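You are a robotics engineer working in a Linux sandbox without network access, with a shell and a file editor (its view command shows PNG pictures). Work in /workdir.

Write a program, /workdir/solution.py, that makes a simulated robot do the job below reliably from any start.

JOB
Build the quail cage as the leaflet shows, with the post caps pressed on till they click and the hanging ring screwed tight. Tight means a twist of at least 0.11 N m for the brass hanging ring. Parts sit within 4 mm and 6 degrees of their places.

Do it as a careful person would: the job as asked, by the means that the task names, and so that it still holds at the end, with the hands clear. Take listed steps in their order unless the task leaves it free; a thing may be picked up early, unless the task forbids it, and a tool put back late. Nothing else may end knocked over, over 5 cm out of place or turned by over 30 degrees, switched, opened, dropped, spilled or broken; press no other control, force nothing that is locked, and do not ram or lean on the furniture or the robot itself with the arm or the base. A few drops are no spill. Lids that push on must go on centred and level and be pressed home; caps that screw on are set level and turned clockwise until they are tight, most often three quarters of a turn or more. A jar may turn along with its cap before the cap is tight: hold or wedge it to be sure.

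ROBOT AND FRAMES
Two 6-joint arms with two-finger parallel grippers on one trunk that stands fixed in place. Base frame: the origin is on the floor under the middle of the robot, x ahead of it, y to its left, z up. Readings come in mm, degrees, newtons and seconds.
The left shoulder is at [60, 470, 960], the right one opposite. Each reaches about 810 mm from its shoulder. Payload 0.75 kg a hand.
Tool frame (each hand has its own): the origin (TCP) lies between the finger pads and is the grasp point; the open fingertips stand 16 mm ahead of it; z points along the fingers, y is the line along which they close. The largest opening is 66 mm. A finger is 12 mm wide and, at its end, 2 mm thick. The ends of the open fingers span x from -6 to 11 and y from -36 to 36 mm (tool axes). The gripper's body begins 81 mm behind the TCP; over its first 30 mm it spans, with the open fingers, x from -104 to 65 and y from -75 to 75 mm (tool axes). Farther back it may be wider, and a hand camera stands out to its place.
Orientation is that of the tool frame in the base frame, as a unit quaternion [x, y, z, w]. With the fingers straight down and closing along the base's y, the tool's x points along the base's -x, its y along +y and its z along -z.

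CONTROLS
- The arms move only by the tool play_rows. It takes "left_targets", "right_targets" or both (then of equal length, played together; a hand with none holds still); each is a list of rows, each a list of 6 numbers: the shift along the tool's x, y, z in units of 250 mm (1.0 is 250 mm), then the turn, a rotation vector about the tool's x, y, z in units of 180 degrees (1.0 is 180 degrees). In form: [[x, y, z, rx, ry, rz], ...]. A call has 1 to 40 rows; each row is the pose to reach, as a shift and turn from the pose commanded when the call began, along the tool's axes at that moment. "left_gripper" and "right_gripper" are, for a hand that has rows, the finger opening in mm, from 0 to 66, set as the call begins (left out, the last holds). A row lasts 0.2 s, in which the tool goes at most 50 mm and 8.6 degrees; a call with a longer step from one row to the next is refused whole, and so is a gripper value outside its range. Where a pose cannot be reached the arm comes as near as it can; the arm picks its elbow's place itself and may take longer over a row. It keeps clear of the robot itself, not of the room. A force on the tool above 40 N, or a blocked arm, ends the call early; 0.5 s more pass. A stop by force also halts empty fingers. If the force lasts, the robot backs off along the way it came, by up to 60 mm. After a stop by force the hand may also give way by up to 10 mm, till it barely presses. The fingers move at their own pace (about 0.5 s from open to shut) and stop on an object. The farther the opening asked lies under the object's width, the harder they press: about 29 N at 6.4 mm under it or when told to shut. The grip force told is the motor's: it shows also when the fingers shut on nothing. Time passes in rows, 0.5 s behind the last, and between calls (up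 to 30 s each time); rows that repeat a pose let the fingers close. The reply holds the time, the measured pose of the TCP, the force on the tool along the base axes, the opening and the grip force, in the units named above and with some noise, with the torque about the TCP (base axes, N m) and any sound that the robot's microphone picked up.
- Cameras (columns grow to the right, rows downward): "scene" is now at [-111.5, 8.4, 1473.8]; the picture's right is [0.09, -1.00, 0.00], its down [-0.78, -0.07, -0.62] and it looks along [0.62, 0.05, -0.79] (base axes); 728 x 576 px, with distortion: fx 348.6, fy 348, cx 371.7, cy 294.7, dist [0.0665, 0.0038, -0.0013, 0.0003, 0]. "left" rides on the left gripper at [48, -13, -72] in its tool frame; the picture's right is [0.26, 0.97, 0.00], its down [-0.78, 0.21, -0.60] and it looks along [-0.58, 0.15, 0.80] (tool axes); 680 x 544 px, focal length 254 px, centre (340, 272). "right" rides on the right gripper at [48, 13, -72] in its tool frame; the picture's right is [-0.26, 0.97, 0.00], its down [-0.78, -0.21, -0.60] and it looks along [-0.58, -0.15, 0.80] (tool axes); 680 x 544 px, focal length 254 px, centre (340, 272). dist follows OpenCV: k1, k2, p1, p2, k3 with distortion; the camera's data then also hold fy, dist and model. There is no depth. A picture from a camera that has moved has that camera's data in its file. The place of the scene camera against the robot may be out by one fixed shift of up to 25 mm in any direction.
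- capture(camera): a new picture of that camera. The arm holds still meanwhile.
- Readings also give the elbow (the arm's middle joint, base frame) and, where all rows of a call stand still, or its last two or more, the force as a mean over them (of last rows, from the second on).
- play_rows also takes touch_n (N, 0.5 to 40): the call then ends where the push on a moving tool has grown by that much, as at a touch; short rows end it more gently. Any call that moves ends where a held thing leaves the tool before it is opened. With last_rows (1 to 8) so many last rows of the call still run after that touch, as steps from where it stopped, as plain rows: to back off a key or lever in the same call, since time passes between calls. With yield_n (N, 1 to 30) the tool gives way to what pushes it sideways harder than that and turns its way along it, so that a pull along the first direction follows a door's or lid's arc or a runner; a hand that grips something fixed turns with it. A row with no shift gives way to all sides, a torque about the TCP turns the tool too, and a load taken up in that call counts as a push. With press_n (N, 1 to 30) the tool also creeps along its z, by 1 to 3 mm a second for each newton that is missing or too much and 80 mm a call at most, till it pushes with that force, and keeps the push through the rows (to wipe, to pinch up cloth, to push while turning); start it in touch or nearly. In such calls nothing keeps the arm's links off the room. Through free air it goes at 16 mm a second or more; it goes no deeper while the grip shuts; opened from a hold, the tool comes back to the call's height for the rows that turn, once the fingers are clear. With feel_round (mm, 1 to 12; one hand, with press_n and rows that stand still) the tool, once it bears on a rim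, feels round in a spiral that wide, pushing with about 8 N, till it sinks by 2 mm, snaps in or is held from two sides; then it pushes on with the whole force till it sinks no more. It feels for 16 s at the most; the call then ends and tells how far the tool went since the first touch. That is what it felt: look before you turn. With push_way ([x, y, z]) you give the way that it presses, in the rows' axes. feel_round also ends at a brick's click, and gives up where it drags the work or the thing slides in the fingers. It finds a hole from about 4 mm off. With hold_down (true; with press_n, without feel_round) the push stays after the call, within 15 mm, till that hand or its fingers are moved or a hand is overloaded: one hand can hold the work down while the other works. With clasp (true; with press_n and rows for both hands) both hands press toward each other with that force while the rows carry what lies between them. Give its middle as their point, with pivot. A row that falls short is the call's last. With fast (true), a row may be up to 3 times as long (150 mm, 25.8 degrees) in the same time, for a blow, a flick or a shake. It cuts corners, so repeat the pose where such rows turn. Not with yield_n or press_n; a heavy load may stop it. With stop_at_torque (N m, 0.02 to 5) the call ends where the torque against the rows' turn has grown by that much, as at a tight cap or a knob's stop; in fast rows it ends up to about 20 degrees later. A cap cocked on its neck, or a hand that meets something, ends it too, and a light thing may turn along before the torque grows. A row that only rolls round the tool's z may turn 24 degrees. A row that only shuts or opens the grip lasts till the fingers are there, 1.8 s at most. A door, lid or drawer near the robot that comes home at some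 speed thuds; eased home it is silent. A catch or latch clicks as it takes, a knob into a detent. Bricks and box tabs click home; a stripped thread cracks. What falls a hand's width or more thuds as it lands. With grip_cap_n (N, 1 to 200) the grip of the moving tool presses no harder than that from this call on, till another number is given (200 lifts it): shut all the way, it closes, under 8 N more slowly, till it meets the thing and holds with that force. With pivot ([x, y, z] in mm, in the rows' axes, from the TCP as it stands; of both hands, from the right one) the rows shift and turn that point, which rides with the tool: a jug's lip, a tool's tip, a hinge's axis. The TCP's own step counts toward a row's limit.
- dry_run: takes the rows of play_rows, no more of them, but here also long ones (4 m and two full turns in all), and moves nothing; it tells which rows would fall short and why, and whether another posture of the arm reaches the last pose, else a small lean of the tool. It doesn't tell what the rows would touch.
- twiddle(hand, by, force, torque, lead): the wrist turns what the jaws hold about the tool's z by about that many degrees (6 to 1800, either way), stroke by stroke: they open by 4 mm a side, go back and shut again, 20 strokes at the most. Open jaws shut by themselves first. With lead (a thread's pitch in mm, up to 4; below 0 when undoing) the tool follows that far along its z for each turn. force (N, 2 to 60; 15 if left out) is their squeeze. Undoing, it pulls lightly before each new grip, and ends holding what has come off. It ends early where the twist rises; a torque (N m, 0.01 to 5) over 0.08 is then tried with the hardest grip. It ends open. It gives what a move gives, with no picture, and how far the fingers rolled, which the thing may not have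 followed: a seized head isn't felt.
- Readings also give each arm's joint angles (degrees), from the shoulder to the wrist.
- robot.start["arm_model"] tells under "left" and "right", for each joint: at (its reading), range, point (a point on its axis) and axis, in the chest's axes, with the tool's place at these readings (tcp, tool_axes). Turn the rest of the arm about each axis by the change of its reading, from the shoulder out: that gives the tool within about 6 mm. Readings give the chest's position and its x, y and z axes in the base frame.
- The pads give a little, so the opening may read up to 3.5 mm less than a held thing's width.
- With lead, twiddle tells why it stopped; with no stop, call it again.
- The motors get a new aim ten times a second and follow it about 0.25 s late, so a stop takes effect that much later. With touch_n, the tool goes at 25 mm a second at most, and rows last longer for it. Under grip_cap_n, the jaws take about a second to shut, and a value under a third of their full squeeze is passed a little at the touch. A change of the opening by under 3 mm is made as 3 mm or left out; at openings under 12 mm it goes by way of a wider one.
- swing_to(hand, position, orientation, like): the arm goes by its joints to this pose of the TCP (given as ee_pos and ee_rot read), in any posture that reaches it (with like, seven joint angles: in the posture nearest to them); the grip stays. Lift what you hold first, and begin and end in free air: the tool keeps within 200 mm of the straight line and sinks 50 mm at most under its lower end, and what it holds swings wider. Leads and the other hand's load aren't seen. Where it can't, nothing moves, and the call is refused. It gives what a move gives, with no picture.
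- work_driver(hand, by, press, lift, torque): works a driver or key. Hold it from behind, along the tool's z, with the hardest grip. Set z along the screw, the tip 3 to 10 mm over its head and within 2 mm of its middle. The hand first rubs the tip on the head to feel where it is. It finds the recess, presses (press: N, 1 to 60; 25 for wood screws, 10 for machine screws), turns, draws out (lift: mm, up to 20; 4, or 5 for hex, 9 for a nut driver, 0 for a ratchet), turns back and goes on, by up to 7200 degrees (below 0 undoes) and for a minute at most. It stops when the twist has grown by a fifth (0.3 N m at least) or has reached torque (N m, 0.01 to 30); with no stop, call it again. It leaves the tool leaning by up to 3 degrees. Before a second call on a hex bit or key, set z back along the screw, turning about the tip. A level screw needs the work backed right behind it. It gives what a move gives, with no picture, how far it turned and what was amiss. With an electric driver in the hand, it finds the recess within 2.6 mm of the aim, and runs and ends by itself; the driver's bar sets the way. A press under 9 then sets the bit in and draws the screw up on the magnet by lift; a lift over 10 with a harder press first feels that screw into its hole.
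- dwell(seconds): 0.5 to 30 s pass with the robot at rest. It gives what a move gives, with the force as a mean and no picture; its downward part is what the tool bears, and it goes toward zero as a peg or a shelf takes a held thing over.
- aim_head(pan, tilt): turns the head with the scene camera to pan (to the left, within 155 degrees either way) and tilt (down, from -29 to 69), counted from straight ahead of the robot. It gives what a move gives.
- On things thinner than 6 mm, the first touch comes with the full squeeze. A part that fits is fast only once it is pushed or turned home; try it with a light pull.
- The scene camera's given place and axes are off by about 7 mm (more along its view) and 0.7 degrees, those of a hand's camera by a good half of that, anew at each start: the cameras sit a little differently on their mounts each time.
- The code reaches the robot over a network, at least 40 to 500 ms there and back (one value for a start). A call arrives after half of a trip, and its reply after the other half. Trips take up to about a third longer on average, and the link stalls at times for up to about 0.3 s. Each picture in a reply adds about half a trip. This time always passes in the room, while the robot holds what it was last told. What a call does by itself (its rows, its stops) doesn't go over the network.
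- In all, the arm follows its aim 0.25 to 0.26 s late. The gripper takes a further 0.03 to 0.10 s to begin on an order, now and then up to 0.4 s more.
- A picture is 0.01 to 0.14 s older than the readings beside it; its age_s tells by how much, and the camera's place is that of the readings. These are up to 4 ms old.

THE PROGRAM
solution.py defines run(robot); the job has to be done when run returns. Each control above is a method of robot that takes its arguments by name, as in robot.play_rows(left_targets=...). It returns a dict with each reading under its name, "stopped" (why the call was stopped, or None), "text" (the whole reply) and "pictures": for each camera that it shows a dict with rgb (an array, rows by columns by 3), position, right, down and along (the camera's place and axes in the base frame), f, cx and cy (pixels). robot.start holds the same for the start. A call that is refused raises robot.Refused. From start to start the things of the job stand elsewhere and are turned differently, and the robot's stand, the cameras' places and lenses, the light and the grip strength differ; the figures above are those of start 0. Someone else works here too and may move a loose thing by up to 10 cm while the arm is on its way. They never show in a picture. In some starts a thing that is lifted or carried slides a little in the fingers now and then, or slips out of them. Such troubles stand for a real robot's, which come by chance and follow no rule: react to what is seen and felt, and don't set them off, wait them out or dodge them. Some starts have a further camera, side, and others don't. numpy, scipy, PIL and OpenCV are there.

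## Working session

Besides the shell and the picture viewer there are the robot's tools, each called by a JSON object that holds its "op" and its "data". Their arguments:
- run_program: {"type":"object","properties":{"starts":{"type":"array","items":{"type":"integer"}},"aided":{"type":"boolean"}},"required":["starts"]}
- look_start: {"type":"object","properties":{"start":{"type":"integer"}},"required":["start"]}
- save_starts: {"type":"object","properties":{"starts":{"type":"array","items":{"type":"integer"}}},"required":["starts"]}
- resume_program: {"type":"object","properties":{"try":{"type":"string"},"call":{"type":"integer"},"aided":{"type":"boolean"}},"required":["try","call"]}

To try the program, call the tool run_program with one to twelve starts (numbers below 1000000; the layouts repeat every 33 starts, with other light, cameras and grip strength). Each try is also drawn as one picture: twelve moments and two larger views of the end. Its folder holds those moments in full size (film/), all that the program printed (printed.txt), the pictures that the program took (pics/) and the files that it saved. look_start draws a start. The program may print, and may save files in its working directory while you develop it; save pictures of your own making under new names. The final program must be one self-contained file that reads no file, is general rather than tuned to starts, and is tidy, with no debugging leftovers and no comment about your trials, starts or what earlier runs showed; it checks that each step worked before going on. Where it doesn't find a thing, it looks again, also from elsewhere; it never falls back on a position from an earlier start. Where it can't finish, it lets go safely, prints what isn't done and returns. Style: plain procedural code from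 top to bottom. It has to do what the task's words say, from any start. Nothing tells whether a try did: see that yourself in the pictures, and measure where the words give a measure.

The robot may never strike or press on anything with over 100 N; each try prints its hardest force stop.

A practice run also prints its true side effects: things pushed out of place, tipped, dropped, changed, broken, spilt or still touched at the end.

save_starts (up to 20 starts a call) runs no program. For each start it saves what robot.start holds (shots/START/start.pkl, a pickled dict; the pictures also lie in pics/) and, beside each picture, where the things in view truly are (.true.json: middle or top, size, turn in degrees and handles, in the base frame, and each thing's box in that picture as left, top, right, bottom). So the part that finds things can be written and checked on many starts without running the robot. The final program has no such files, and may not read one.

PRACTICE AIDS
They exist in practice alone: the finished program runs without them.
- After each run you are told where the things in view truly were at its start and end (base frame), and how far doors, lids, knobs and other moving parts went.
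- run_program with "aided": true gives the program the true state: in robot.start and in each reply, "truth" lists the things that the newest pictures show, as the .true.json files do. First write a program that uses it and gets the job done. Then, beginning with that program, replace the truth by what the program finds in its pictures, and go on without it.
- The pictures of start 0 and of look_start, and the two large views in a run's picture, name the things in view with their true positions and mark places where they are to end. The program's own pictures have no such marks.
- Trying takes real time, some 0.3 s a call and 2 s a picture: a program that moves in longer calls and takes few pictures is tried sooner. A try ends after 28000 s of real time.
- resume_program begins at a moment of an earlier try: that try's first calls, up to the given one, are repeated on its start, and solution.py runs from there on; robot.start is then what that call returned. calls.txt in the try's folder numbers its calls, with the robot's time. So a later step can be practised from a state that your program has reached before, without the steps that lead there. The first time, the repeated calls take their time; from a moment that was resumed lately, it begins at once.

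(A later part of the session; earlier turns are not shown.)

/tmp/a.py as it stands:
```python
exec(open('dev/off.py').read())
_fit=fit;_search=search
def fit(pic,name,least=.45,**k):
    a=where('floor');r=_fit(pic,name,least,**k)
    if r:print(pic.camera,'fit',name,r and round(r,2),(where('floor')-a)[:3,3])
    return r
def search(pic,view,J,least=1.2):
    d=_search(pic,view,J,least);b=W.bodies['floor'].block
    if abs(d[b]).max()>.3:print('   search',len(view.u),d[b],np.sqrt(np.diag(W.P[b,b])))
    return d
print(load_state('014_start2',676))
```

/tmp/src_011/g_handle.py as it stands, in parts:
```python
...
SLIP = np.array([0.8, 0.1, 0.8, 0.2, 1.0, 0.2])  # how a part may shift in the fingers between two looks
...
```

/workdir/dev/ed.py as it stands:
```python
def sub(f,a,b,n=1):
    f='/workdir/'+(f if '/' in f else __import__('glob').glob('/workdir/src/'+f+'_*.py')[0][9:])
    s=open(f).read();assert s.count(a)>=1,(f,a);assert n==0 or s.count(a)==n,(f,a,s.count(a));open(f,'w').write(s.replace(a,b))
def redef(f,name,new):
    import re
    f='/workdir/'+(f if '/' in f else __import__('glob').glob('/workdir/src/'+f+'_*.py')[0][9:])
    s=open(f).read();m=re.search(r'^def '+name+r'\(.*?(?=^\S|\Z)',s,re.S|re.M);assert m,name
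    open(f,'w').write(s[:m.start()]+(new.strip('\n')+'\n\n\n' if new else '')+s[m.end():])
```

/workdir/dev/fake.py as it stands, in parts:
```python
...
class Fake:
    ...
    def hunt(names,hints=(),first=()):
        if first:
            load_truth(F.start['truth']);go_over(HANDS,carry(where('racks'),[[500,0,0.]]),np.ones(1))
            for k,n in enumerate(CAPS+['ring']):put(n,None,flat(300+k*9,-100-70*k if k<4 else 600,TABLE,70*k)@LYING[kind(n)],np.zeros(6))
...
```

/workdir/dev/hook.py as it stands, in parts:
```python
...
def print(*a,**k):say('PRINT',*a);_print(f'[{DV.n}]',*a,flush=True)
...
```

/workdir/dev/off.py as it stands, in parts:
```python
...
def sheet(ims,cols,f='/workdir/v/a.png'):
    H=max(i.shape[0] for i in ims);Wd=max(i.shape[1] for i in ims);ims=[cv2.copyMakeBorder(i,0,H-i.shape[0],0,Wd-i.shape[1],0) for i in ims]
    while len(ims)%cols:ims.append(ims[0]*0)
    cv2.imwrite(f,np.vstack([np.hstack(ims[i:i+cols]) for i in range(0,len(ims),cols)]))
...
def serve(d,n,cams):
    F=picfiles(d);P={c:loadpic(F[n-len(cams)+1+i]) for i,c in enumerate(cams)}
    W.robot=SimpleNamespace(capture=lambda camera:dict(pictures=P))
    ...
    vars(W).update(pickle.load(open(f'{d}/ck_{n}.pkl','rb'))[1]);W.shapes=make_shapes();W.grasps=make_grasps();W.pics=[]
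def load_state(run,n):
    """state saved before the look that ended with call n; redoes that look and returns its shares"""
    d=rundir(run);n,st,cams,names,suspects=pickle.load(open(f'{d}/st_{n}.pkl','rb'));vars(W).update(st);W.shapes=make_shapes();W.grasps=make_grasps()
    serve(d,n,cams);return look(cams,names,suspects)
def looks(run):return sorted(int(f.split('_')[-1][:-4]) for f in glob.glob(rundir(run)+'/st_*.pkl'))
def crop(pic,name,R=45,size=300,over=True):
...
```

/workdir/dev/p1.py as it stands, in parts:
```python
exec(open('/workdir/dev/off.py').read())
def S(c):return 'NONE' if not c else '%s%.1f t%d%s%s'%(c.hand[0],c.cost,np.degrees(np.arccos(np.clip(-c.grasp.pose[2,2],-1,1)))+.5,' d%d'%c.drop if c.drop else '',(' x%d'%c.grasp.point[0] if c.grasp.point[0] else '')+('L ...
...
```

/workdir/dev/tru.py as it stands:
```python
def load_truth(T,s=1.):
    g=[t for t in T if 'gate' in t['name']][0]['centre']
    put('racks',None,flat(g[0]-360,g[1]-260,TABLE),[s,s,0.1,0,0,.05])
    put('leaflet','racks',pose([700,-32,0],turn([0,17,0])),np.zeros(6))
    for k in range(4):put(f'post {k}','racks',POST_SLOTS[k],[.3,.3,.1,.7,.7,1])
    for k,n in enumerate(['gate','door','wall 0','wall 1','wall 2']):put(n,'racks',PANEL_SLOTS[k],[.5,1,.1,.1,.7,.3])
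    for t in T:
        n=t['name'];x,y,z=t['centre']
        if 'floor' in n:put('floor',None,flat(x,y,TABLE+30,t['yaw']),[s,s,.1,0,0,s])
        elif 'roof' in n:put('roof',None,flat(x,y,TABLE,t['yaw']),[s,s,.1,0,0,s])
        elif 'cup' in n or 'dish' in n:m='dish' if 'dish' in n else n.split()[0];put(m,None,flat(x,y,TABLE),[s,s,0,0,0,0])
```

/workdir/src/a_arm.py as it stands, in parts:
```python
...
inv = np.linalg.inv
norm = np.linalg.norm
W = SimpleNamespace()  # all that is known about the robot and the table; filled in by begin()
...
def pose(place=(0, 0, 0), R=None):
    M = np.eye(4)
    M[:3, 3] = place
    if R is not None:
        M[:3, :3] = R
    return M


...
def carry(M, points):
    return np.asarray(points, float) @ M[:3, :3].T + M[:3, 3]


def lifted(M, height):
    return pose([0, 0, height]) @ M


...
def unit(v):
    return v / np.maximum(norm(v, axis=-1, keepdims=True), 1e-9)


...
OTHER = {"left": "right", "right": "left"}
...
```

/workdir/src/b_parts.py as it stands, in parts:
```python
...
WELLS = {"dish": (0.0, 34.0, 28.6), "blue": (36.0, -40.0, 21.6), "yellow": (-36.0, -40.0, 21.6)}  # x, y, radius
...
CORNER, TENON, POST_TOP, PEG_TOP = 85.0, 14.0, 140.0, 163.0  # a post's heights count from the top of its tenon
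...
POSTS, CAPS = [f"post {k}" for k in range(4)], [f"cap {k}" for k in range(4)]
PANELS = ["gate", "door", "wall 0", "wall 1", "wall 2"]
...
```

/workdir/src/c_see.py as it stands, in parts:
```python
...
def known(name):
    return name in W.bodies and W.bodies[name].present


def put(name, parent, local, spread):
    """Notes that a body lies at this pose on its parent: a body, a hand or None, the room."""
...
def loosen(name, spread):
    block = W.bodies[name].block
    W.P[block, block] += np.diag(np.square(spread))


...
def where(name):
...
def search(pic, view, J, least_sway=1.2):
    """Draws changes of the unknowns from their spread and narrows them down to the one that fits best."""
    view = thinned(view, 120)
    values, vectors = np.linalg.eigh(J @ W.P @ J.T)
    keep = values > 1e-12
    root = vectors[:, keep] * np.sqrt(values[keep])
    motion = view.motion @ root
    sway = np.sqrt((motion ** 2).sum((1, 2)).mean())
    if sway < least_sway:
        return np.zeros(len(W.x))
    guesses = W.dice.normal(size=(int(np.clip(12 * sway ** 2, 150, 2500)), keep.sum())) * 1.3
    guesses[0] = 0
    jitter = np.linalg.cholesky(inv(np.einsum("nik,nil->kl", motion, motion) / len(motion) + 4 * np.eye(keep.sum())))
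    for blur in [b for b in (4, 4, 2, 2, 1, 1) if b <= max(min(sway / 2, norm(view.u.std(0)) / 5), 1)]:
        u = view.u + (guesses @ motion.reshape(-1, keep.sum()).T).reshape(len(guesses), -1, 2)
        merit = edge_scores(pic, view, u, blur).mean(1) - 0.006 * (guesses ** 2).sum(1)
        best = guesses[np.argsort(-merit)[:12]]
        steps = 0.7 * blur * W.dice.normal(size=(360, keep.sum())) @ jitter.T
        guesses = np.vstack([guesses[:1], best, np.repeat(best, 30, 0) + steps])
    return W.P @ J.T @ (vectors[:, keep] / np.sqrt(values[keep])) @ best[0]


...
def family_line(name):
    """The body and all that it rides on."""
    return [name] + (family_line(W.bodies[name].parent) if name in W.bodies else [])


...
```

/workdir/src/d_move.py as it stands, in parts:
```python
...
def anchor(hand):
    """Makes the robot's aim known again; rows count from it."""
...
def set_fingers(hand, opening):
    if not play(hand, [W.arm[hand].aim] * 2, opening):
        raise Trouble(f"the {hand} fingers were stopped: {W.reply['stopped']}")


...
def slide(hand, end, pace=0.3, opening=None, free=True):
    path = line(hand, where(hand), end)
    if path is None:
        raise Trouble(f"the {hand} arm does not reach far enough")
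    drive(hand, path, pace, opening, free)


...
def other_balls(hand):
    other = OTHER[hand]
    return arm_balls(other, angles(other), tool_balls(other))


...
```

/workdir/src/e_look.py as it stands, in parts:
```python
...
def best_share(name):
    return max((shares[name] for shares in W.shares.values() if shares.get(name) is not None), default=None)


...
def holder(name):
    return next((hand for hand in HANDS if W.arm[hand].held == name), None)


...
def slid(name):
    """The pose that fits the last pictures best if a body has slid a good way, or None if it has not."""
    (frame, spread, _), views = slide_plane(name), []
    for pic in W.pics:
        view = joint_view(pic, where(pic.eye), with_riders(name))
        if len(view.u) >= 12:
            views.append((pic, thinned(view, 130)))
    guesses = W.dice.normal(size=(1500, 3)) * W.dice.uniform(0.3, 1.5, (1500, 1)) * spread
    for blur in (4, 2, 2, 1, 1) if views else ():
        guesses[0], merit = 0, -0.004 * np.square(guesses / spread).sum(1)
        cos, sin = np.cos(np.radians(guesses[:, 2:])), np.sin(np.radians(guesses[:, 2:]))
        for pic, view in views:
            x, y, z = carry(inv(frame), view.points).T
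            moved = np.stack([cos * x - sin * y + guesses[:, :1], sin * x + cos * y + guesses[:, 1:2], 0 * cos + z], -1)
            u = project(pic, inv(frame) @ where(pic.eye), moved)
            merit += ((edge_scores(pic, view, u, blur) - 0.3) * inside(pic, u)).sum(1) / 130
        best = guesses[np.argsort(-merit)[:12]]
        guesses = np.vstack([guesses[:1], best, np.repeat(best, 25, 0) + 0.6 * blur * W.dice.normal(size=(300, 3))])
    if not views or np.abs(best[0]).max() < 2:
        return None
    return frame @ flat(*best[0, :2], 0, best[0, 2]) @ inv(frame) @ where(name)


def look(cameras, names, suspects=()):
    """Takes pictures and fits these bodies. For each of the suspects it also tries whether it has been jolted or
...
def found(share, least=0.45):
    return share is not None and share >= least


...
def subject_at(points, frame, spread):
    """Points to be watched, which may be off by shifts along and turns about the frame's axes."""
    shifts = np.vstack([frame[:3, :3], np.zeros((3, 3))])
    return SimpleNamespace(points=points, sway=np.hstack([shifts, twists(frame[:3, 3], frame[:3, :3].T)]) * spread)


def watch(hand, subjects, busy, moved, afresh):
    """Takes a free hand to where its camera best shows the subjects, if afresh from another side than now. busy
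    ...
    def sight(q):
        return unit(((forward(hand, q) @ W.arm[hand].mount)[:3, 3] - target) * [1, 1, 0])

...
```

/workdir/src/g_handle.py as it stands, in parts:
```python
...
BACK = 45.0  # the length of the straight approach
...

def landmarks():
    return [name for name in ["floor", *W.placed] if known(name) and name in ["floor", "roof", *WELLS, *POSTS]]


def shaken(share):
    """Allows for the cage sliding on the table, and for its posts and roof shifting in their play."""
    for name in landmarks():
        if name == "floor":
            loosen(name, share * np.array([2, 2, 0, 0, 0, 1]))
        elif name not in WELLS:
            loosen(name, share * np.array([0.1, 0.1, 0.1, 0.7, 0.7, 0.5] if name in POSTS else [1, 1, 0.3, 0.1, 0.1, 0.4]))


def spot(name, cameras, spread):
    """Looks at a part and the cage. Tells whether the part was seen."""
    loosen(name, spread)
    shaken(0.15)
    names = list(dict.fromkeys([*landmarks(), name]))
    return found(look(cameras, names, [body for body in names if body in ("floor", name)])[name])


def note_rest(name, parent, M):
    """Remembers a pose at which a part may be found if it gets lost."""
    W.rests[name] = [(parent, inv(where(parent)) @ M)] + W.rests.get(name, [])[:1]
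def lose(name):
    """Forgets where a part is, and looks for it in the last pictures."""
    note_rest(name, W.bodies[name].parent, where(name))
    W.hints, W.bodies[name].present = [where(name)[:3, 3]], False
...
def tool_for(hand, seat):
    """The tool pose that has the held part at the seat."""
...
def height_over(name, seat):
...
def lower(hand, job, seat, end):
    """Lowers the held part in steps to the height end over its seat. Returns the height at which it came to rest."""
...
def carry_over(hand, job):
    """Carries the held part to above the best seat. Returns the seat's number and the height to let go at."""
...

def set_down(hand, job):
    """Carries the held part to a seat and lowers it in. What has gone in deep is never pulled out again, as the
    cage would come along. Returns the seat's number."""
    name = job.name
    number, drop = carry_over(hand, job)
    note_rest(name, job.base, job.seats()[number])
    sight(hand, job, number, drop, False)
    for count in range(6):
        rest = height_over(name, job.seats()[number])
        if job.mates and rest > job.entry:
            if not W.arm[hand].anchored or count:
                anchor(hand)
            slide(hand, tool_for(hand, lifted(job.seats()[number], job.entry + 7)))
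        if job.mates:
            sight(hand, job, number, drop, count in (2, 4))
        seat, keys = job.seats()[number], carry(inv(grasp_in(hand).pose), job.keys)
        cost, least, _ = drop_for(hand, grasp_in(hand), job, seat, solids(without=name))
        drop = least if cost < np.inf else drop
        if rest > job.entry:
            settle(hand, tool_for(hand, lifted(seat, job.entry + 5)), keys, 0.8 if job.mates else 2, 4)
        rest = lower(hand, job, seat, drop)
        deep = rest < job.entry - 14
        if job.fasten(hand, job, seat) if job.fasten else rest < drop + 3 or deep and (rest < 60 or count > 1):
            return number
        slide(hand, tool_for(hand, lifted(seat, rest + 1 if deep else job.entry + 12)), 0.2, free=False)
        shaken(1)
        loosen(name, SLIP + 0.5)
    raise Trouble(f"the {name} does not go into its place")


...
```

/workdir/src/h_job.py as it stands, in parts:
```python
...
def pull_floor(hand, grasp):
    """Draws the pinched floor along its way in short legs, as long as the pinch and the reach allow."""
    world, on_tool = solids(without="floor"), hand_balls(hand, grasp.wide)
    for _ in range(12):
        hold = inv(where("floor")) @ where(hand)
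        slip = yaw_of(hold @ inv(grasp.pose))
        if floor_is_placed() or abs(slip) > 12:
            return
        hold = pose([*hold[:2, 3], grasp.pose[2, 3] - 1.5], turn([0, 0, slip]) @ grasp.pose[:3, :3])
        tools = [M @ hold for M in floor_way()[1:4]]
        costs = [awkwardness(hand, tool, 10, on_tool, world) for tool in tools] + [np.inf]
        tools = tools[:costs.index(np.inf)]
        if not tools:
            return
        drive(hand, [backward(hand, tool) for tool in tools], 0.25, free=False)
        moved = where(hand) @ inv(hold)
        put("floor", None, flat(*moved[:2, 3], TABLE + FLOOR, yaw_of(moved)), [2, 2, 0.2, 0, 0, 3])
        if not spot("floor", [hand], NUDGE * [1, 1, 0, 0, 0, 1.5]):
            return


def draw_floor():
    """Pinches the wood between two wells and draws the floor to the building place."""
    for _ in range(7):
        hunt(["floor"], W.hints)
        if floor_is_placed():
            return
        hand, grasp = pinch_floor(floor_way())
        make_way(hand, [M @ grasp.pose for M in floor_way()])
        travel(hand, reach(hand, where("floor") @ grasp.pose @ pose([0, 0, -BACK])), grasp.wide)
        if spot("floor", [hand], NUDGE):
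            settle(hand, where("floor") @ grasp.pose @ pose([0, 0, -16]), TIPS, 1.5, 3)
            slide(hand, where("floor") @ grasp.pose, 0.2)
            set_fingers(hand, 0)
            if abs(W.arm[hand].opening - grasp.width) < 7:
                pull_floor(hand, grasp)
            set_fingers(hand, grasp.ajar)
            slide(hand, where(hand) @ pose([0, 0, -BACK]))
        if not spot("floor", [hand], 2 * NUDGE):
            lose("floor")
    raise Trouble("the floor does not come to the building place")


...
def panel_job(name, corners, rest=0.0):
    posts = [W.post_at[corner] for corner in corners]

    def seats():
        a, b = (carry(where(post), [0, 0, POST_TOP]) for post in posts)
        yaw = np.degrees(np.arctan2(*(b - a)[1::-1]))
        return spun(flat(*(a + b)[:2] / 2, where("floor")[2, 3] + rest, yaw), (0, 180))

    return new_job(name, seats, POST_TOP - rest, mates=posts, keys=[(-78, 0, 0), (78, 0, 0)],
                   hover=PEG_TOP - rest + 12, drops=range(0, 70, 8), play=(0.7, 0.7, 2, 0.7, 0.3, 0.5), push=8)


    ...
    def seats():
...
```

```bash
cd /workdir; grep -a "CK draw" runs/014_start*/log.txt | cut -c1-50; python3 dev/lg.py 014_start18 96 200 m | grep -v "^[0-9]* \(plan\|misfit\)" | cut -c1-150| sed -n 1,60p; grep -a MOVED runs/014_start18/log.txt | grep -a floor | head -20 | cut -c1-140
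```

```text
runs/014_start0/log.txt:[79 147s] CK draw_floor  w
runs/014_start12/log.txt:[75 160s] CK draw_floor  
runs/014_start15/log.txt:[80 157s] CK draw_floor  
runs/014_start18/log.txt:[94 190s] CK draw_floor  
runs/014_start2/log.txt:[106 200s] CK draw_floor  
runs/014_start21/log.txt:[63 138s] CK draw_floor  
runs/014_start25/log.txt:[80 149s] CK draw_floor  
runs/014_start4/log.txt:[99 200s] CK draw_floor  w
runs/014_start7/log.txt:[59 121s] CK draw_floor  w
runs/014_start9/log.txt:[101 192s] CK draw_floor  
96 r [557.1 -24. 802.4] err [2.7 -1.9 0.6 -0. -0.5 -0.] F [-13.1, -10.4, 3.2] 
97 r f=80 | F[4.4 2.2]
98 r [567.8 -8.8 780.2] err [0.4 0.6 1.6 0.1 -0.1 0.1] F [-15.5, -12.5, 4.2] 
99 r [573.7 -0.4 767.9] err [0.8 0.8 0.8 -0.1 -0.2 -0.3] F [-16.6, -14.1, 4.2] 
100 fingers 0 32.0 28.8
101 MOVED cage floor [553.0, 0.0, 748.0] 30.0 [530.0, -9.0, 748.0] 37.0
101 r [547.6 -0.4 766.4] err [6.8 -2.5 6.9 0.7 -0.7 -0.5] F [14.6, 11.8, -6.6] c
102 try slid floor [0.6 -7.8 -0. 0. 0. 17.8]
102 r f=62 f:[-1. -8.6 0. -0. -0. 19.4] | F[6.9 1.5]
103 fingers 45.09216244576393 45.0 0.1
104 r [533.7 -22. 807.4] err [-0.4 2.2 2.4 0.3 -0.3 0.4] F [12.5, 12.0, -5.1] 
105 r f=79 | F[8. 1.4]
106 r [542.3 -27.5 807.2] err [0. -0. -0.4 0.1 -0.1 -0.] F [-15.6, -11.4, 2.5] 
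107 r f=79 | F[8.1 1.2]
108 r [549.6 -14. 782.6] err [-0.6 0.6 1.1 0. -0.2 0.1] F [-16.4, -13.8, 2.6] 
109 r [553.5 -6.4 769.1] err [0.5 0.8 -0.2 0.1 -0.2 0.1] F [-17.4, -14.5, 3.0] 
110 fingers 0 30.2 25.1
111 MOVED cage floor [529.0, -10.0, 748.0] 41.0 [514.0, -15.0, 748.0] 42.0
111 r [534.7 -3.3 767.5] err [5.8 -2.8 4.5 -0.1 -1.1 0.5] F [18.9, 13.5, -5.8] c
112 r f=38 | F[8.9 8.7]
113 fingers 45.09216244576393 45.5 0.0
114 r [527.3 -29.9 807.2] err [0.2 3.8 2.8 0.6 -0.3 -0.3] F [12.8, 13.7, -5.1] 
115 r f=79 f:[0.5 -8.7 -0. -0.2 -0.1 18.] | F[ 9.5 -0. ]
116 r [530.6 -34.2 807.2] err [-0.4 0.4 1.1 0.3 -0.1 0.1] F [-12.3, -8.2, 2.7] 
117 r f=78 f:[-2.2 1.2 -0. 0.1 -0. 0.4] | F[7.3 1.2]
118 r [534.3 -18.8 782.6] err [0.2 -1. 0.4 0.1 0.1 -0.1] F [-14.5, -11.1, 3.8] 
119 r [537.5 -11. 769.] err [0.2 0.6 -0.3 -0. -0.1 -0.1] F [-15.8, -13.7, 3.8] 
120 fingers 0 31.3 29.2
121 MOVED cage floor [513.0, -16.0, 748.0] 44.0 [503.0, -19.0, 748.0] 45.0
121 r [525. -6.4 767.5] err [4.8 -2.6 3.9 -0.1 -1.2 0.4] F [4.7, -0.1, -5.3] c
122 try slid floor [-0. -9.4 0. 0. 0. 17.1]
122 r f=67 f:[-0.2 -9.7 0. 0.1 -0.1 17.2] | F[9.5 0.1]
123 fingers 45.09216244576393 45.5 0.0
124 r [515.7 -28.7 810.2] err [-0.3 1.5 1. 0.2 -0.3 0.2] F [12.9, 12.4, -4.0] 
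125 r f=81 f:[-3. 2.2 -0.2 -0.2 0. 0.5] | F[7.5 2.3]
126 r [517.6 -35.6 807.] err [1.3 0.1 0.7 0.2 -0.2 0.2] F [-9.1, -8.2, 2.8] 
127 r f=73 | F[7.5 1.7]
128 r [522.8 -21.7 782.3] err [-0.5 0.6 -0.3 0. 0.3 0.1] F [-12.8, -11.0, 3.7] 
129 r [525.6 -13.8 768.7] err [0.7 0.1 0.6 0.2 -0.2 -0.2] F [-13.7, -11.9, 5.0] 
130 fingers 0 31.5 28.8
131 MOVED cage floor [502.0, -20.0, 748.0] 46.0 [496.0, -22.0, 748.0] 47.0
131 r [518. -8.5 767.3] err [3.7 -1.7 4.1 -0.4 -1.2 0.9] F [15.5, 10.7, -5.2] c
132 try slid floor [0. -7.8 0.1 0. 0. 17.]
132 r f=76 f:[-0.1 -8.2 0. 0.2 -0. 17.9] | F[8.3 3.2]
133 fingers 45.09216244576393 45.5 0.1
134 r [507.5 -28.5 809.9] err [0.6 -0.5 0.7 0. -0.2 0.1] F [11.6, 12.0, -5.0] 
135 r f=85 f:[-1.9 0.7 -0.3 -0.4 -0.1 0.2] | F[7.4 3.8]
136 r [480.2 -41.5 813.2] err [1.8 -0.8 0.2 -0.2 -0.2 0.1] F [-8.7, -10.5, 1.7] 
137 r f=86 | F[6.9 3.5]
138 r [487.3 -39.1 785.5] err [-0.7 -1.3 0.4 -0.3 0. -0.1] F [-11.4, -11.7, 3.1] 
139 r [487.3 -39.1 785.5] err [0.7 -0.8 0.8 0.1 -0.1 -0.3] F [-10.5, -10.6, 3.4] 
140 r [491.4 -37.6 770.1] err [-0.6 0.3 -0.1 -0. -0.1 0.2] F [-12.5, -12.3, 3.3] 
141 MOVED cage floor [495.0, -22.0, 748.0] 47.0 [497.0, -19.0, 748.0] 40.0
141 fingers 0 28.4 28.6
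142 MOVED cage floor [497.0, -19.0, 748.0] 40.0 [477.0, -22.0, 748.0] 36.0
142 r [466.5 -31.7 768.6] err [5.3 -4.6 1.2 0.2 -0. -1.] F [14.9, 12.1, -5.3] c
143 try slid floor [-6.7 -5.7 0. 0. 0. -25.9]
143 r f=93 f:[1.1 -1.1 -0. -0.3 0.2 -21.2] | F[3.7 3.7]
144 fingers 45.09216244576393 45.5 0.1
145 r [458.1 -42.5 812.6] err [1.6 -0.1 1.6 -0.1 -0.3 0.4] F [11.3, 13.0, -4.7] 
[101 204s] MOVED cage floor [553.0, 0.0, 748.0] 30.0 [530.0, -9.0, 748.0] 37.0
[111 223s] MOVED cage floor [529.0, -10.0, 748.0] 41.0 [514.0, -15.0, 748.0] 42.0
[121 242s] MOVED cage floor [513.0, -16.0, 748.0] 44.0 [503.0, -19.0, 748.0] 45.0
[131 260s] MOVED cage floor [502.0, -20.0, 748.0] 46.0 [496.0, -22.0, 748.0] 47.0
[141 280s] MOVED cage floor [495.0, -22.0, 748.0] 47.0 [497.0, -19.0, 748.0] 40.0
[142 281s] MOVED cage floor [497.0, -19.0, 748.0] 40.0 [477.0, -22.0, 748.0] 36.0
[154 309s] MOVED cage floor [476.0, -22.0, 748.0] 36.0 [452.0, -14.0, 748.0] 27.0
[156 312s] MOVED cage floor [452.0, -14.0, 748.0] 27.0 [427.0, -7.0, 748.0] 16.0
[158 316s] MOVED cage floor [426.0, -7.0, 748.0] 16.0 [404.0, -1.0, 748.0] 7.0
[160 319s] MOVED cage floor [404.0, -1.0, 748.0] 7.0 [398.0, 1.0, 748.0] -9.0
[162 323s] MOVED cage floor [399.0, 0.0, 748.0] -9.0 [394.0, 1.0, 748.0] -26.0
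[164 327s] MOVED cage floor [394.0, 1.0, 748.0] -26.0 [390.0, 2.0, 748.0] -43.0
[166 331s] MOVED cage floor [390.0, 2.0, 748.0] -43.0 [389.0, 3.0, 748.0] -50.0
[180 359s] MOVED cage floor [387.0, 5.0, 748.0] -55.0 [386.0, 7.0, 748.0] -69.0
[182 363s] MOVED cage floor [386.0, 7.0, 748.0] -69.0 [387.0, 7.0, 748.0] -83.0
[184 367s] MOVED cage floor [387.0, 7.0, 748.0] -84.0 [352.0, 38.0, 748.0] -91.0
[186 370s] MOVED cage floor [352.0, 38.0, 748.0] -91.0 [339.0, 50.0, 748.0] -90.0
```

```bash
cd /workdir; python3 dev/lg.py 014_start25 575 680 m | grep -v "^[0-9]* \(plan\|misfit\)" | cut -c1-135| sed -n 1,112p
```

```text
576 try slid cap 2 [0.3 -1. -0.4 -1.8 -0.5 -0.]
576 rl f=80 p0=87 roof=85 cap2=100 f:[1.3 1.9 0. 0. -0. -0.1] dish:[1.3 1.8 0. 0. -0. -0.1] blue:[1.2 2. 0. 0. -0. -0.1] yellow:[1.4 2.
577 l [426.8 182. 952.4] err [0.3 -0.9 -0.5 0.3 0.2 -0.1] F [1.5, -0.9, 3.8] 
579 rl f=86 p0=90 roof=79 cap2=85
580 l [426.6 182. 950.4] err [-0.1 0.2 -1.1 0. 0.1 0.1] F [11.7, -4.5, -2.3] 
581 l [426.6 182. 945.8] err [-0.2 -0.2 -0.3 -0.1 -0.3 -0.] F [2.8, -0.3, 4.8] c
582 l [426.6 182. 942.3] err [-0.9 0.2 -0.5 0. 0.2 0.1] F [-1.1, 0.9, 3.1] c
583 l [426.6 182. 938.8] err [0.8 0.8 -0.3 0.1 -0.1 0.3] F [4.1, -1.0, 3.7] c
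584 l [426.6 182. 935.3] err [0.2 -0. -0.1 -0. -0.2 -0.1] F [3.1, -0.8, 3.8] c
585 l [426.6 182. 932.8] err [0.1 -0.5 0.5 -0.2 0. -0.1] F [-0.1, 0.5, 4.6] c
585 lowered to -0.1
586 fingers 33.5 33.5 0.0
587 l [418.2 213.8 962.8] err [-1.6 -0.1 -0.1 0. 0.1 -0.] F [4.2, -3.1, -3.2] 
589 rl f=84 p0=100 roof=84 cap2=74
589 presser left 0
591 r [330. -470. 1080.] err [-1.3 0.1 1.5 0.2 -0.1 -0.] F [9.6, -0.4, 4.1] 
592 l [428. 173.7 979.9] err [-0.6 0.4 -0.2 -0. -0.3 0.1] F [-12.1, 10.4, -5.5] 
594 rl f=56 p0=47 roof=36 cap2=64
595 l [427.4 173.6 963.] err [0.3 -0. -0.7 0.2 -0.1 -0.1] F [3.0, -2.5, 4.1] 
596 l [427.4 173.6 955.] err [0.3 0.2 0.1 0.2 -0.1 -0.1] F [3.0, -2.0, 4.9] c
597 pressed 6 [0.1 0.3 -1.5 0.1 -0. 0.1] [-3.9, 2.6, 6.0] 13.0 clicks 0
598 pressed 12 [0.4 0.1 -1.9 0. -0.2 0.1] [6.6, -5.2, 16.0] 13.2 clicks 0
599 pressed 18 [0. 0.5 -2.8 0.1 -0.1 0.1] [2.0, -1.2, 17.6] 13.5 clicks 0
600 pressed 24 [0. 0.5 -3.2 0.1 -0.1 0.1] [6.6, -5.3, 22.8] 14.0 clicks 0
601 pressed 30 [0.1 0.5 -3.3 -0. -0.1 0.1] [7.5, -7.1, 26.0] 14.5 clicks 0
602 pressed 36 [0.1 0.8 -3.6 -0.1 -0.1 0.1] [4.9, -4.8, 28.8] 15.0 clicks 0
603 pressed 42 [-0.1 0.8 -4.1 -0.1 -0.1 0.1] [6.4, -5.7, 32.3] 15.5 clicks 0
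604 STOPPED play_rows stopped in row 4 (left hand): the held thing left the tool; the commanded pose is now the measured one
604 PRINT Trying again: the left arm was stopped: stopped in row 4 (left hand): the held thing left the tool; the commanded pose is now
605 fingers 25.5 25.5 0.0
606 l [426.8 174.8 992.] err [1.3 -1. 10.4 -0.7 -1.1 -0.] F [-2.2, 1.0, -6.4] c
607 anchor left [-0.01 0.18 0.02 -0. 0.03 0.]
607 presser left 0
608 l [427.4 173.6 980.] err [1.3 -0.5 -0.1 0.1 -0. 0.1] F [3.0, -1.6, 4.5] 
610 rl f=88 p0=12 roof=40 cap2=66 f:[0.4 -1.7 0. 0. 0. -0.2] dish:[0.4 -1.8 0. 0. 0. -0.2] p 0:[0.7 -1.9 0. -0.6 -0.2 -0.3] p 2:[0.1 -2
611 l [427.6 173.3 962.9] err [-0.2 -0.3 -0.2 0. 0. -0.2] F [3.3, -2.3, 4.8] 
612 l [427.6 173.3 954.9] err [0.6 0.9 0.3 0. 0. 0.] F [3.5, -2.3, 5.3] c
613 pressed 6 [0.9 1.3 4.6 -0.5 -0.6 0.1] [0.2, 0.9, 12.5] 11.5 clicks 0
614 pressed 12 [0.9 1.6 4.5 -0.2 -0.5 0.] [-3.5, 2.7, 8.7] 11.5 clicks 0
615 pressed 18 [0.6 1.8 4.4 -0.1 -0.3 0.] [3.1, -1.4, 16.4] 11.5 clicks 0
616 pressed 24 [0.5 1.7 4.4 -0. -0.2 0.] [-6.0, 4.6, 14.4] 11.2 clicks 0
617 pressed 30 [0.5 1.2 4.3 -0.2 -0.2 -0.1] [-2.6, 2.4, 20.2] 11.5 clicks 0
618 pressed 36 [0.7 1.1 4.3 -0.2 -0.3 -0.1] [6.4, -5.5, 28.9] 11.5 clicks 0
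619 pressed 42 [0.4 1.2 4.2 -0.1 -0.3 -0.] [0.3, -1.4, 27.7] 11.2 clicks 0
620 l [427.6 173.3 979.9] err [1. 0.3 3.4 -0.1 -0.1 -0.] F [-3.8, 3.6, -6.9] c
622 try slid cap 2 [1.3 -4.9 -8.8 2.8 0.7 0.]
622 rl f=86 p0=76 roof=39 cap2=64 p 0:[-0.4 -1.3 0. -1.6 -1.4 0.1] cap 2:[-2.4 -2.3 -6.9 1.3 -0.6 0.1]
624 l [438.1 213.1 955.5] err [0.8 0.6 1.9 -0.1 -0. -0.4] F [12.3, -3.9, -1.1] 
626 r [443.1 22.4 982.] err [-1. 1.4 -0.2 0.4 0.2 0.2] F [-8.5, -7.2, 0.5] 
627 l f=83 p0=28 p1=53 p2=89 roof=63 cap2=40
628 l [433.4 197. 939.5] err [0.2 0.8 -1.1 0. 0.2 0.1] F [3.2, 0.6, 4.0] 
629 try slid cap 2 [-0. 0. 2.4 -0.6 -0.1 -0.]
629 l f=44 p1=58 roof=64 cap2=68 cap 2:[-0. 1.6 4. 0.1 -1.3 0.1]
630 l [431.6 194.4 939.5] err [1. 0.3 -0.1 -0. 0.2 0.1] F [13.4, -4.2, -1.1] 
631 l [428.8 183.3 928.3] err [-0.1 -0. -0.7 -0.1 -0. 0.2] F [2.8, 0.0, 5.7] 
632 fingers 0 19.8 25.8
633 MOVED domed cage roof [342.0, 91.0, 945.0] -180.0 [339.0, 89.0, 952.0] -180.0
633 l [428.3 182.9 962.3] err [-0.5 -2.2 1.4 -0. -0.1 -0.5] F [-2.1, 0.3, -6.7] c
634 try slid floor [-5. 1.8 0. 0. -0. 2.2]
634 try slid cap 2 [-0.3 -2.5 -14.7 -4.9 1.4 -0.1]
634 l f=19 p1=53 roof=34 cap2=21
635 l [425.7 187.5 963.6] err [0.1 0.2 0.9 0.1 0.2 0.2] F [13.2, -5.1, -2.1] 
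637 rl f=55 p0=26 p1=38 p2=40 p3=0 roof=32 cap2=92 cap 2:[2.5 2.8 0.6 -0.4 -0.3 -0.1]
641 r [216.5 136.4 959.5] err [2. -1.8 5.1 0.5 -0.4 -0.7] F [1.0, -19.1, 2.8] 
643 try slid cap 2 [-0.1 -2.4 1. 2.1 -0.6 -0.]
643 rl f=53 p0=0 p1=85 p3=83 roof=27 cap2=93 p 1:[-0. 1.6 -0. 0.6 0.1 -0.6] p 3:[0.1 2. -0. 0.4 -0.3 -0.7] cap 2:[0.8 -2.1 4. -1.3 0.3 
645 r [437.7 90.3 1005.6] err [3.2 -1.2 -3.2 0.1 0.6 -0.4] F [-16.1, -16.9, -3.8] 
647 try slid floor [2.5 -4.6 0. -0. 0. -3.3]
647 rl f=51 p0=23 p1=50 roof=31 cap2=96 f:[1.8 0. 0. -0. 0. 0.4] dish:[1.8 0.3 0. -0. 0. 0.4] blue:[2.1 -0.3 0. -0. 0. 0.4] yellow:[1.6
648 l [424.7 187.3 947.] err [0.5 -1.6 5.9 -0.8 -0.5 -0.1] F [3.1, -0.1, 9.6] 
650 try slid floor [-4.1 25.4 -0. 0. -0. -2.1]
650 try slid cap 2 [-0.4 -1.5 -0.5 -3. 0.8 -0.]
650 rl f=47 p0=43 p1=36 roof=23 cap2=88
651 l [424.3 187.1 945.4] err [1. -2.4 7. -1.2 -0.3 0.2] F [3.9, 0.0, 14.5] 
652 l [424.3 187.1 945.4] err [0.8 -3. 6.5 -1.3 -0.2 0.5] F [4.4, -0.6, 15.4] 
653 l [424.3 187.1 945.4] err [-0.1 -0.4 -3.7 0.2 0.4 0.] F [2.1, 0.4, 9.0] 
654 l [424.3 187.1 945.4] err [-1.9 1.4 -2.5 0.4 0.3 -0.1] F [13.1, -5.6, -2.1] 
655 l [424.3 187.1 939.4] err [0.5 -1. 1.7 -0.5 0.1 0.3] F [-5.3, 3.7, 8.4] c
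656 l [424.3 187.1 935.9] err [1.1 -0.4 1.2 -0.2 -0.2 0.2] F [6.2, -0.3, 12.0] c
657 l [424.3 187.1 932.4] err [1.2 -1. 4.7 -0.5 -0.4 0.2] F [6.8, 0.0, 14.7] c
658 l [424.3 187.1 929.4] err [1.8 -1.5 7.5 -0.7 -0.6 0.3] F [4.8, 0.0, 15.0] c
658 lowered to 8.6
659 MOVED domed cage roof [341.0, 79.0, 952.0] 180.0 [339.0, 88.0, 952.0] -180.0
659 l [424.3 187.1 952.4] err [0.1 -0.2 -0.8 0.3 -0.1 -0.3] F [-2.4, 0.4, -7.7] c
660 l [424.3 187.1 947.4] err [1.5 0.4 -2.4 0.1 0.5 0.1] F [3.1, -0.7, 4.6] 
662 try slid cap 2 [2.4 8.5 2.6 4.4 -1. -0.2]
662 rl f=40 p0=57 p1=56 roof=42 cap2=54 f:[2.9 0.6 0. -0. -0. 0.1] dish:[2.9 0.6 0. -0. -0. 0.1] blue:[3. 0.5 0. -0. -0. 0.1] yellow:[2
663 l [425.2 184.4 941.3] err [-1. 1.9 -2.1 0.5 0.2 0.1] F [10.1, -1.6, -2.0] 
664 l [425.2 184.4 941.3] err [0.2 0.3 -0.2 0.1 -0.1 -0.] F [-11.4, 5.5, -1.3] 
665 l [425.2 184.4 937.6] err [0.3 -0.8 1.3 -0.2 -0. 0.1] F [4.2, 0.9, 7.0] 
666 l [425.2 184.4 934.1] err [0.3 -2. 4.2 -0.7 -0.2 0.4] F [6.4, 0.0, 10.7] c
667 l [425.2 184.4 930.6] err [0.4 -2. 7. -1. -0.3 0.2] F [0.5, 0.5, 12.1] c
667 lowered to 13.4
668 l [425.2 184.4 948.3] err [-0.3 -0.7 0.7 -0.2 -0.1 -0.3] F [-2.7, 0.4, -7.0] c
669 l [425.2 184.4 943.3] err [0.1 1. -0.4 0.2 -0. 0.1] F [4.9, -1.0, 3.8] 
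671 r [258.4 145.8 1023.3] err [-0.5 0.2 2.7 0.2 0.2 0.1] F [0.5, -2.4, 2.3] 
673 try slid cap 2 [1.1 3.6 11.5 2.6 -0.7 -0.]
673 rl f=71 p0=43 p1=89 p3=32 roof=45 cap2=38 f:[-9. -2.7 -0. 0. -0. -2.1] dish:[-9. -3.9 -0. 0. -0. -2.1] blue:[-10.3 -1.2 -0. 0. -0. 
674 MOVED domed cage roof [337.0, 83.0, 952.0] 180.0 [343.0, 92.0, 945.0] -180.0
676 r [490.7 9.1 980.3] err [-0.1 -0.3 -1.9 0.1 0.8 0.1] F [-19.0, -12.5, -0.9] 
678 try slid cap 2 [1.2 3.8 -1.3 1.8 -0.4 -0.1]
678 rl f=44 p0=67 p1=0 p2=37 roof=70 cap2=86 f:[2.6 2.5 0. -0. 0. 0.3] dish:[2.6 2.7 0. -0. 0. 0.3] blue:[2.8 2.3 0. -0. 0. 0.3] yellow
679 l [427.9 178.5 942.5] err [0.9 -0.7 0.7 0.1 -0.2 -0.2] F [-11.3, 4.9, -0.6] 
680 l [427.9 178.5 942.5] err [0.3 -0.7 -0.4 0.1 -0.1 0.] F [13.3, -6.0, -1.5] 
```

```bash
cd /workdir; cat > /tmp/e.py <<'E'
exec(open('dev/ed.py').read())
redef('g','landmarks','''def landmarks():
    """The parts by which the cage is told, the plainest first."""
    return [name for name in W.placed if known(name) and name in ["roof", *WELLS, *POSTS]] + ["floor"]
''')
sub('g','share * np.array([2, 2, 0, 0, 0, 1])','share * np.array([2.8, 2.8, 0, 0, 0, 1.4])')
redef('g','spot','''def spot(name, cameras, spread):
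    """Looks at a part, and at the cage if the part is on it or both cameras look. Tells whether the part was seen."""
    loosen(name, spread)
    names = [name]
    if len(cameras) > 1 or "floor" in family_line(name):
        shaken(0.15)
        names = list(dict.fromkeys(landmarks() + names))
    suspects = [body for body in dict.fromkeys(["floor", name]) if body in names and W.bodies[body].parent != "racks"]
    return found(look(cameras, names, suspects)[name])
''')
sub('e','''        if len(view.u) >= 12:
            views.append''','''        edge_on = abs(unit(where(pic.eye)[:3, 3] - frame[:3, 3]) @ frame[:3, 2]) < 0.3
        if len(view.u) >= 12 and not (name in PANELS and edge_on):
            views.append''')
sub('e','''        guesses[0], merit = 0, -0.004 * np.square(guesses / spread).sum(1)
''','''        guesses[0] = 0
        merit = -0.004 * np.square(guesses / spread).sum(1) - bool(holder(name)) * (np.abs(guesses[:, 0] - 10) > 14)
''')
sub('g','''        rest = lower(hand, job, seat, drop)
        deep = rest < job.entry - 14
''','''        rest = lower(hand, job, seat, max(drop, job.entry - 19) if wide and rest > job.entry - 14 else drop)
        if wide and rest < job.entry - 3:
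            rest = go_on(hand, job, number, drop)
        deep = rest < job.entry - 14
''')
sub('g','''    name = job.name
    number, drop = carry_over(hand, job)
''','''    name, wide = job.name, len(job.keys) > 1
    number, drop = carry_over(hand, job)
''')
sub('g','''def set_down(hand, job):''','''def go_on(hand, job, number, drop):
    """Looks whether a wide part has entered at all of its keys, as it may just have swung in the fingers, and if so
    lowers it on. Returns its height."""
    loosen(job.name, SLIP)
    sight(hand, job, number, drop, False)
    seat = job.seats()[number]
    miss = carry(where(job.name), job.keys) - carry(seat, job.keys)
    if miss[:, 2].max() > job.entry - 5 or norm(miss[:, :2], axis=1).max() > 6:
        return job.entry
    return lower(hand, job, seat, drop)


def set_down(hand, job):''')
sub('g','''        rest = height_over(name, job.seats()[number])
        if job.mates and rest > job.entry:
''','''        rest = height_over(name, job.seats()[number])
        if job.mates and rest > job.entry - 1:
''')
sub('g','''        if rest > job.entry:
            settle''','''        if rest > job.entry - 1:
            settle''')
sub('g','''        slide(hand, tool_for(hand, lifted(seat, rest + 1 if deep else job.entry + 12)), 0.2, free=False)
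''','''        clearance = 1 if deep else job.entry + 10 - (carry(where(name), job.keys) - carry(seat, job.keys))[:, 2].min()
        slide(hand, lifted(where(hand), clearance), 0.2, free=False)
''')
redef('g','let_go','''def inspect(hand, job, spread):
    """Looks, if need be from further sides, whether a part that this hand has let go lies where it is thought to."""
    name, other = job.name, OTHER[hand]
    if not job.mates:
        return spot(name, [hand], spread)
    for count in range(3):
        if count:
            subject = subject_at(carry(where(name), job.keys), where(name), [2, 2, 4, 1, 1, 1])
            watch(other, {name: subject}, [other_balls(other)], {}, True)
        spot(name, [other, hand], spread)
        if found(W.shares[other][name] if name in PANELS else best_share(name), 0.5):
            return True
    return found(best_share(name), 0.6)


def let_go(hand, job, seat):
    """Opens the fingers, draws them back and looks whether the part has stayed."""
    arm, name = W.arm[hand], job.name
    set_fingers(hand, max(arm.grasp.ajar, arm.opening + 8))
    arm.held = None
    put(name, job.base, inv(where(job.base)) @ seat, job.play)
    slide(hand, where(hand) @ pose([0, 0, -BACK]), free=False)
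    anchor(hand)
    shaken(1 if job.mates else 0)
    if not inspect(hand, job, np.multiply(job.play, 0.5)):
        lose(name)
        hunt([name], W.hints)
''')
sub('h','''    for _ in range(7):
        hunt(["floor"]''','''    for _ in range(12):
        hunt(["floor"]''')
sub('h','hover=PEG_TOP - rest + 12, drops','hover=PEG_TOP - rest + 15, drops')
E
python3 /tmp/e.py; sed -i 's/load_state(.014_start2.,676)/load_state("014_start2",676,1)/' /tmp/a.py
python3 - <<'E'
s=open('/workdir/dev/off.py').read()
s=s.replace("def load_state(run,n):","def load_state(run,n,reorder=0):").replace("    serve(d,n,cams);return look(cams,names,suspects)","    if reorder:names=list(dict.fromkeys([a for a in landmarks() if a in names]+names))\n    serve(d,n,cams);return look(cams,names,suspects)")
open('/workdir/dev/off.py','w').write(s)
E
python3 /tmp/a.py 2>&1 | sed 's/np.float64//g' | cut -c1-300 | head -24
```

```text
   search 675 [0.54 0.29 0.   0.   0.   0.15] [2.94 2.94 0.09 0.02 0.03 1.44]
right fit racks 0.65 [0.03 0.09 0.  ]
right fit dish 0.64 [ 0.62 -0.47  0.  ]
right fit blue 0.56 [-0.05  0.05  0.  ]
right fit yellow 0.7 [-0.1   0.01 -0.  ]
right fit post 0 0.38 [0. 0. 0.]
right fit post 1 0.68 [0. 0. 0.]
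right fit post 3 0.62 [-0.02  0.01 -0.  ]
right fit floor 0.06 [0. 0. 0.]
right fit gate 0.5 [0.01 0.01 0.  ]
left fit racks 0.52 [ 0.   -0.02 -0.  ]
left fit dish 0.86 [-0.76  0.37 -0.  ]
left fit blue 0.62 [-0.27  0.22  0.  ]
left fit yellow 0.44 [0. 0. 0.]
left fit post 1 0.26 [0. 0. 0.]
left fit floor 0.06 [0. 0. 0.]
left fit gate 0.78 [ 0.08 -0.02 -0.  ]
   search 665 [ 0.38 -0.74  0.    0.    0.    0.38] [2.94 2.94 0.09 0.02 0.03 1.44]
right fit racks 0.66 [0.03 0.1  0.  ]
right fit dish 0.64 [0.67 0.49 0.  ]
right fit blue 0.56 [0.09 0.06 0.  ]
right fit yellow 0.7 [-0.11  0.02 -0.  ]
right fit post 0 0.38 [0. 0. 0.]
right fit post 1 0.7 [0. 0. 0.]
```

```bash
cd /workdir; cat > /tmp/a.py <<'E'
exec(open('dev/off.py').read())
load_state('014_start2',676,1)
sheet([crop(p,'floor',170,800) for p in W.pics],2)
for n in ['floor']+landmarks():print(n,W.x[W.bodies[n].block],W.bodies[n].local[:3,3])
E
python3 /tmp/a.py
```

```text
floor [-0.77  1.19 -0.43 -0.14 -0.01  0.25] [334.03  52.75 763.  ]
dish [-0.58 -0.15  0.13  0.36 -0.09 -0.07] [ -0.  34. -14.]
blue [ 0.75 -0.47  0.13  0.11 -0.42  0.02] [ 36. -40. -14.]
yellow [ 0.86 -0.64 -0.99 -0.34  0.54 -0.34] [-36. -40. -14.]
post 0 [-0.71 -0.55  0.94 -0.03  0.79 -0.5 ] [-85. -85.   0.]
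post 1 [-0.08 -0.01  0.48  0.15  0.4   3.75] [ 85. -85.   0.]
post 2 [ 0.4   0.03  0.97  0.01 -0.12 -0.89] [-85.  85.   0.]
post 3 [-0.15 -0.88  0.99 -0.1   0.83  1.14] [85. 85.  0.]
floor [-0.77  1.19 -0.43 -0.14 -0.01  0.25] [334.03  52.75 763.  ]
```

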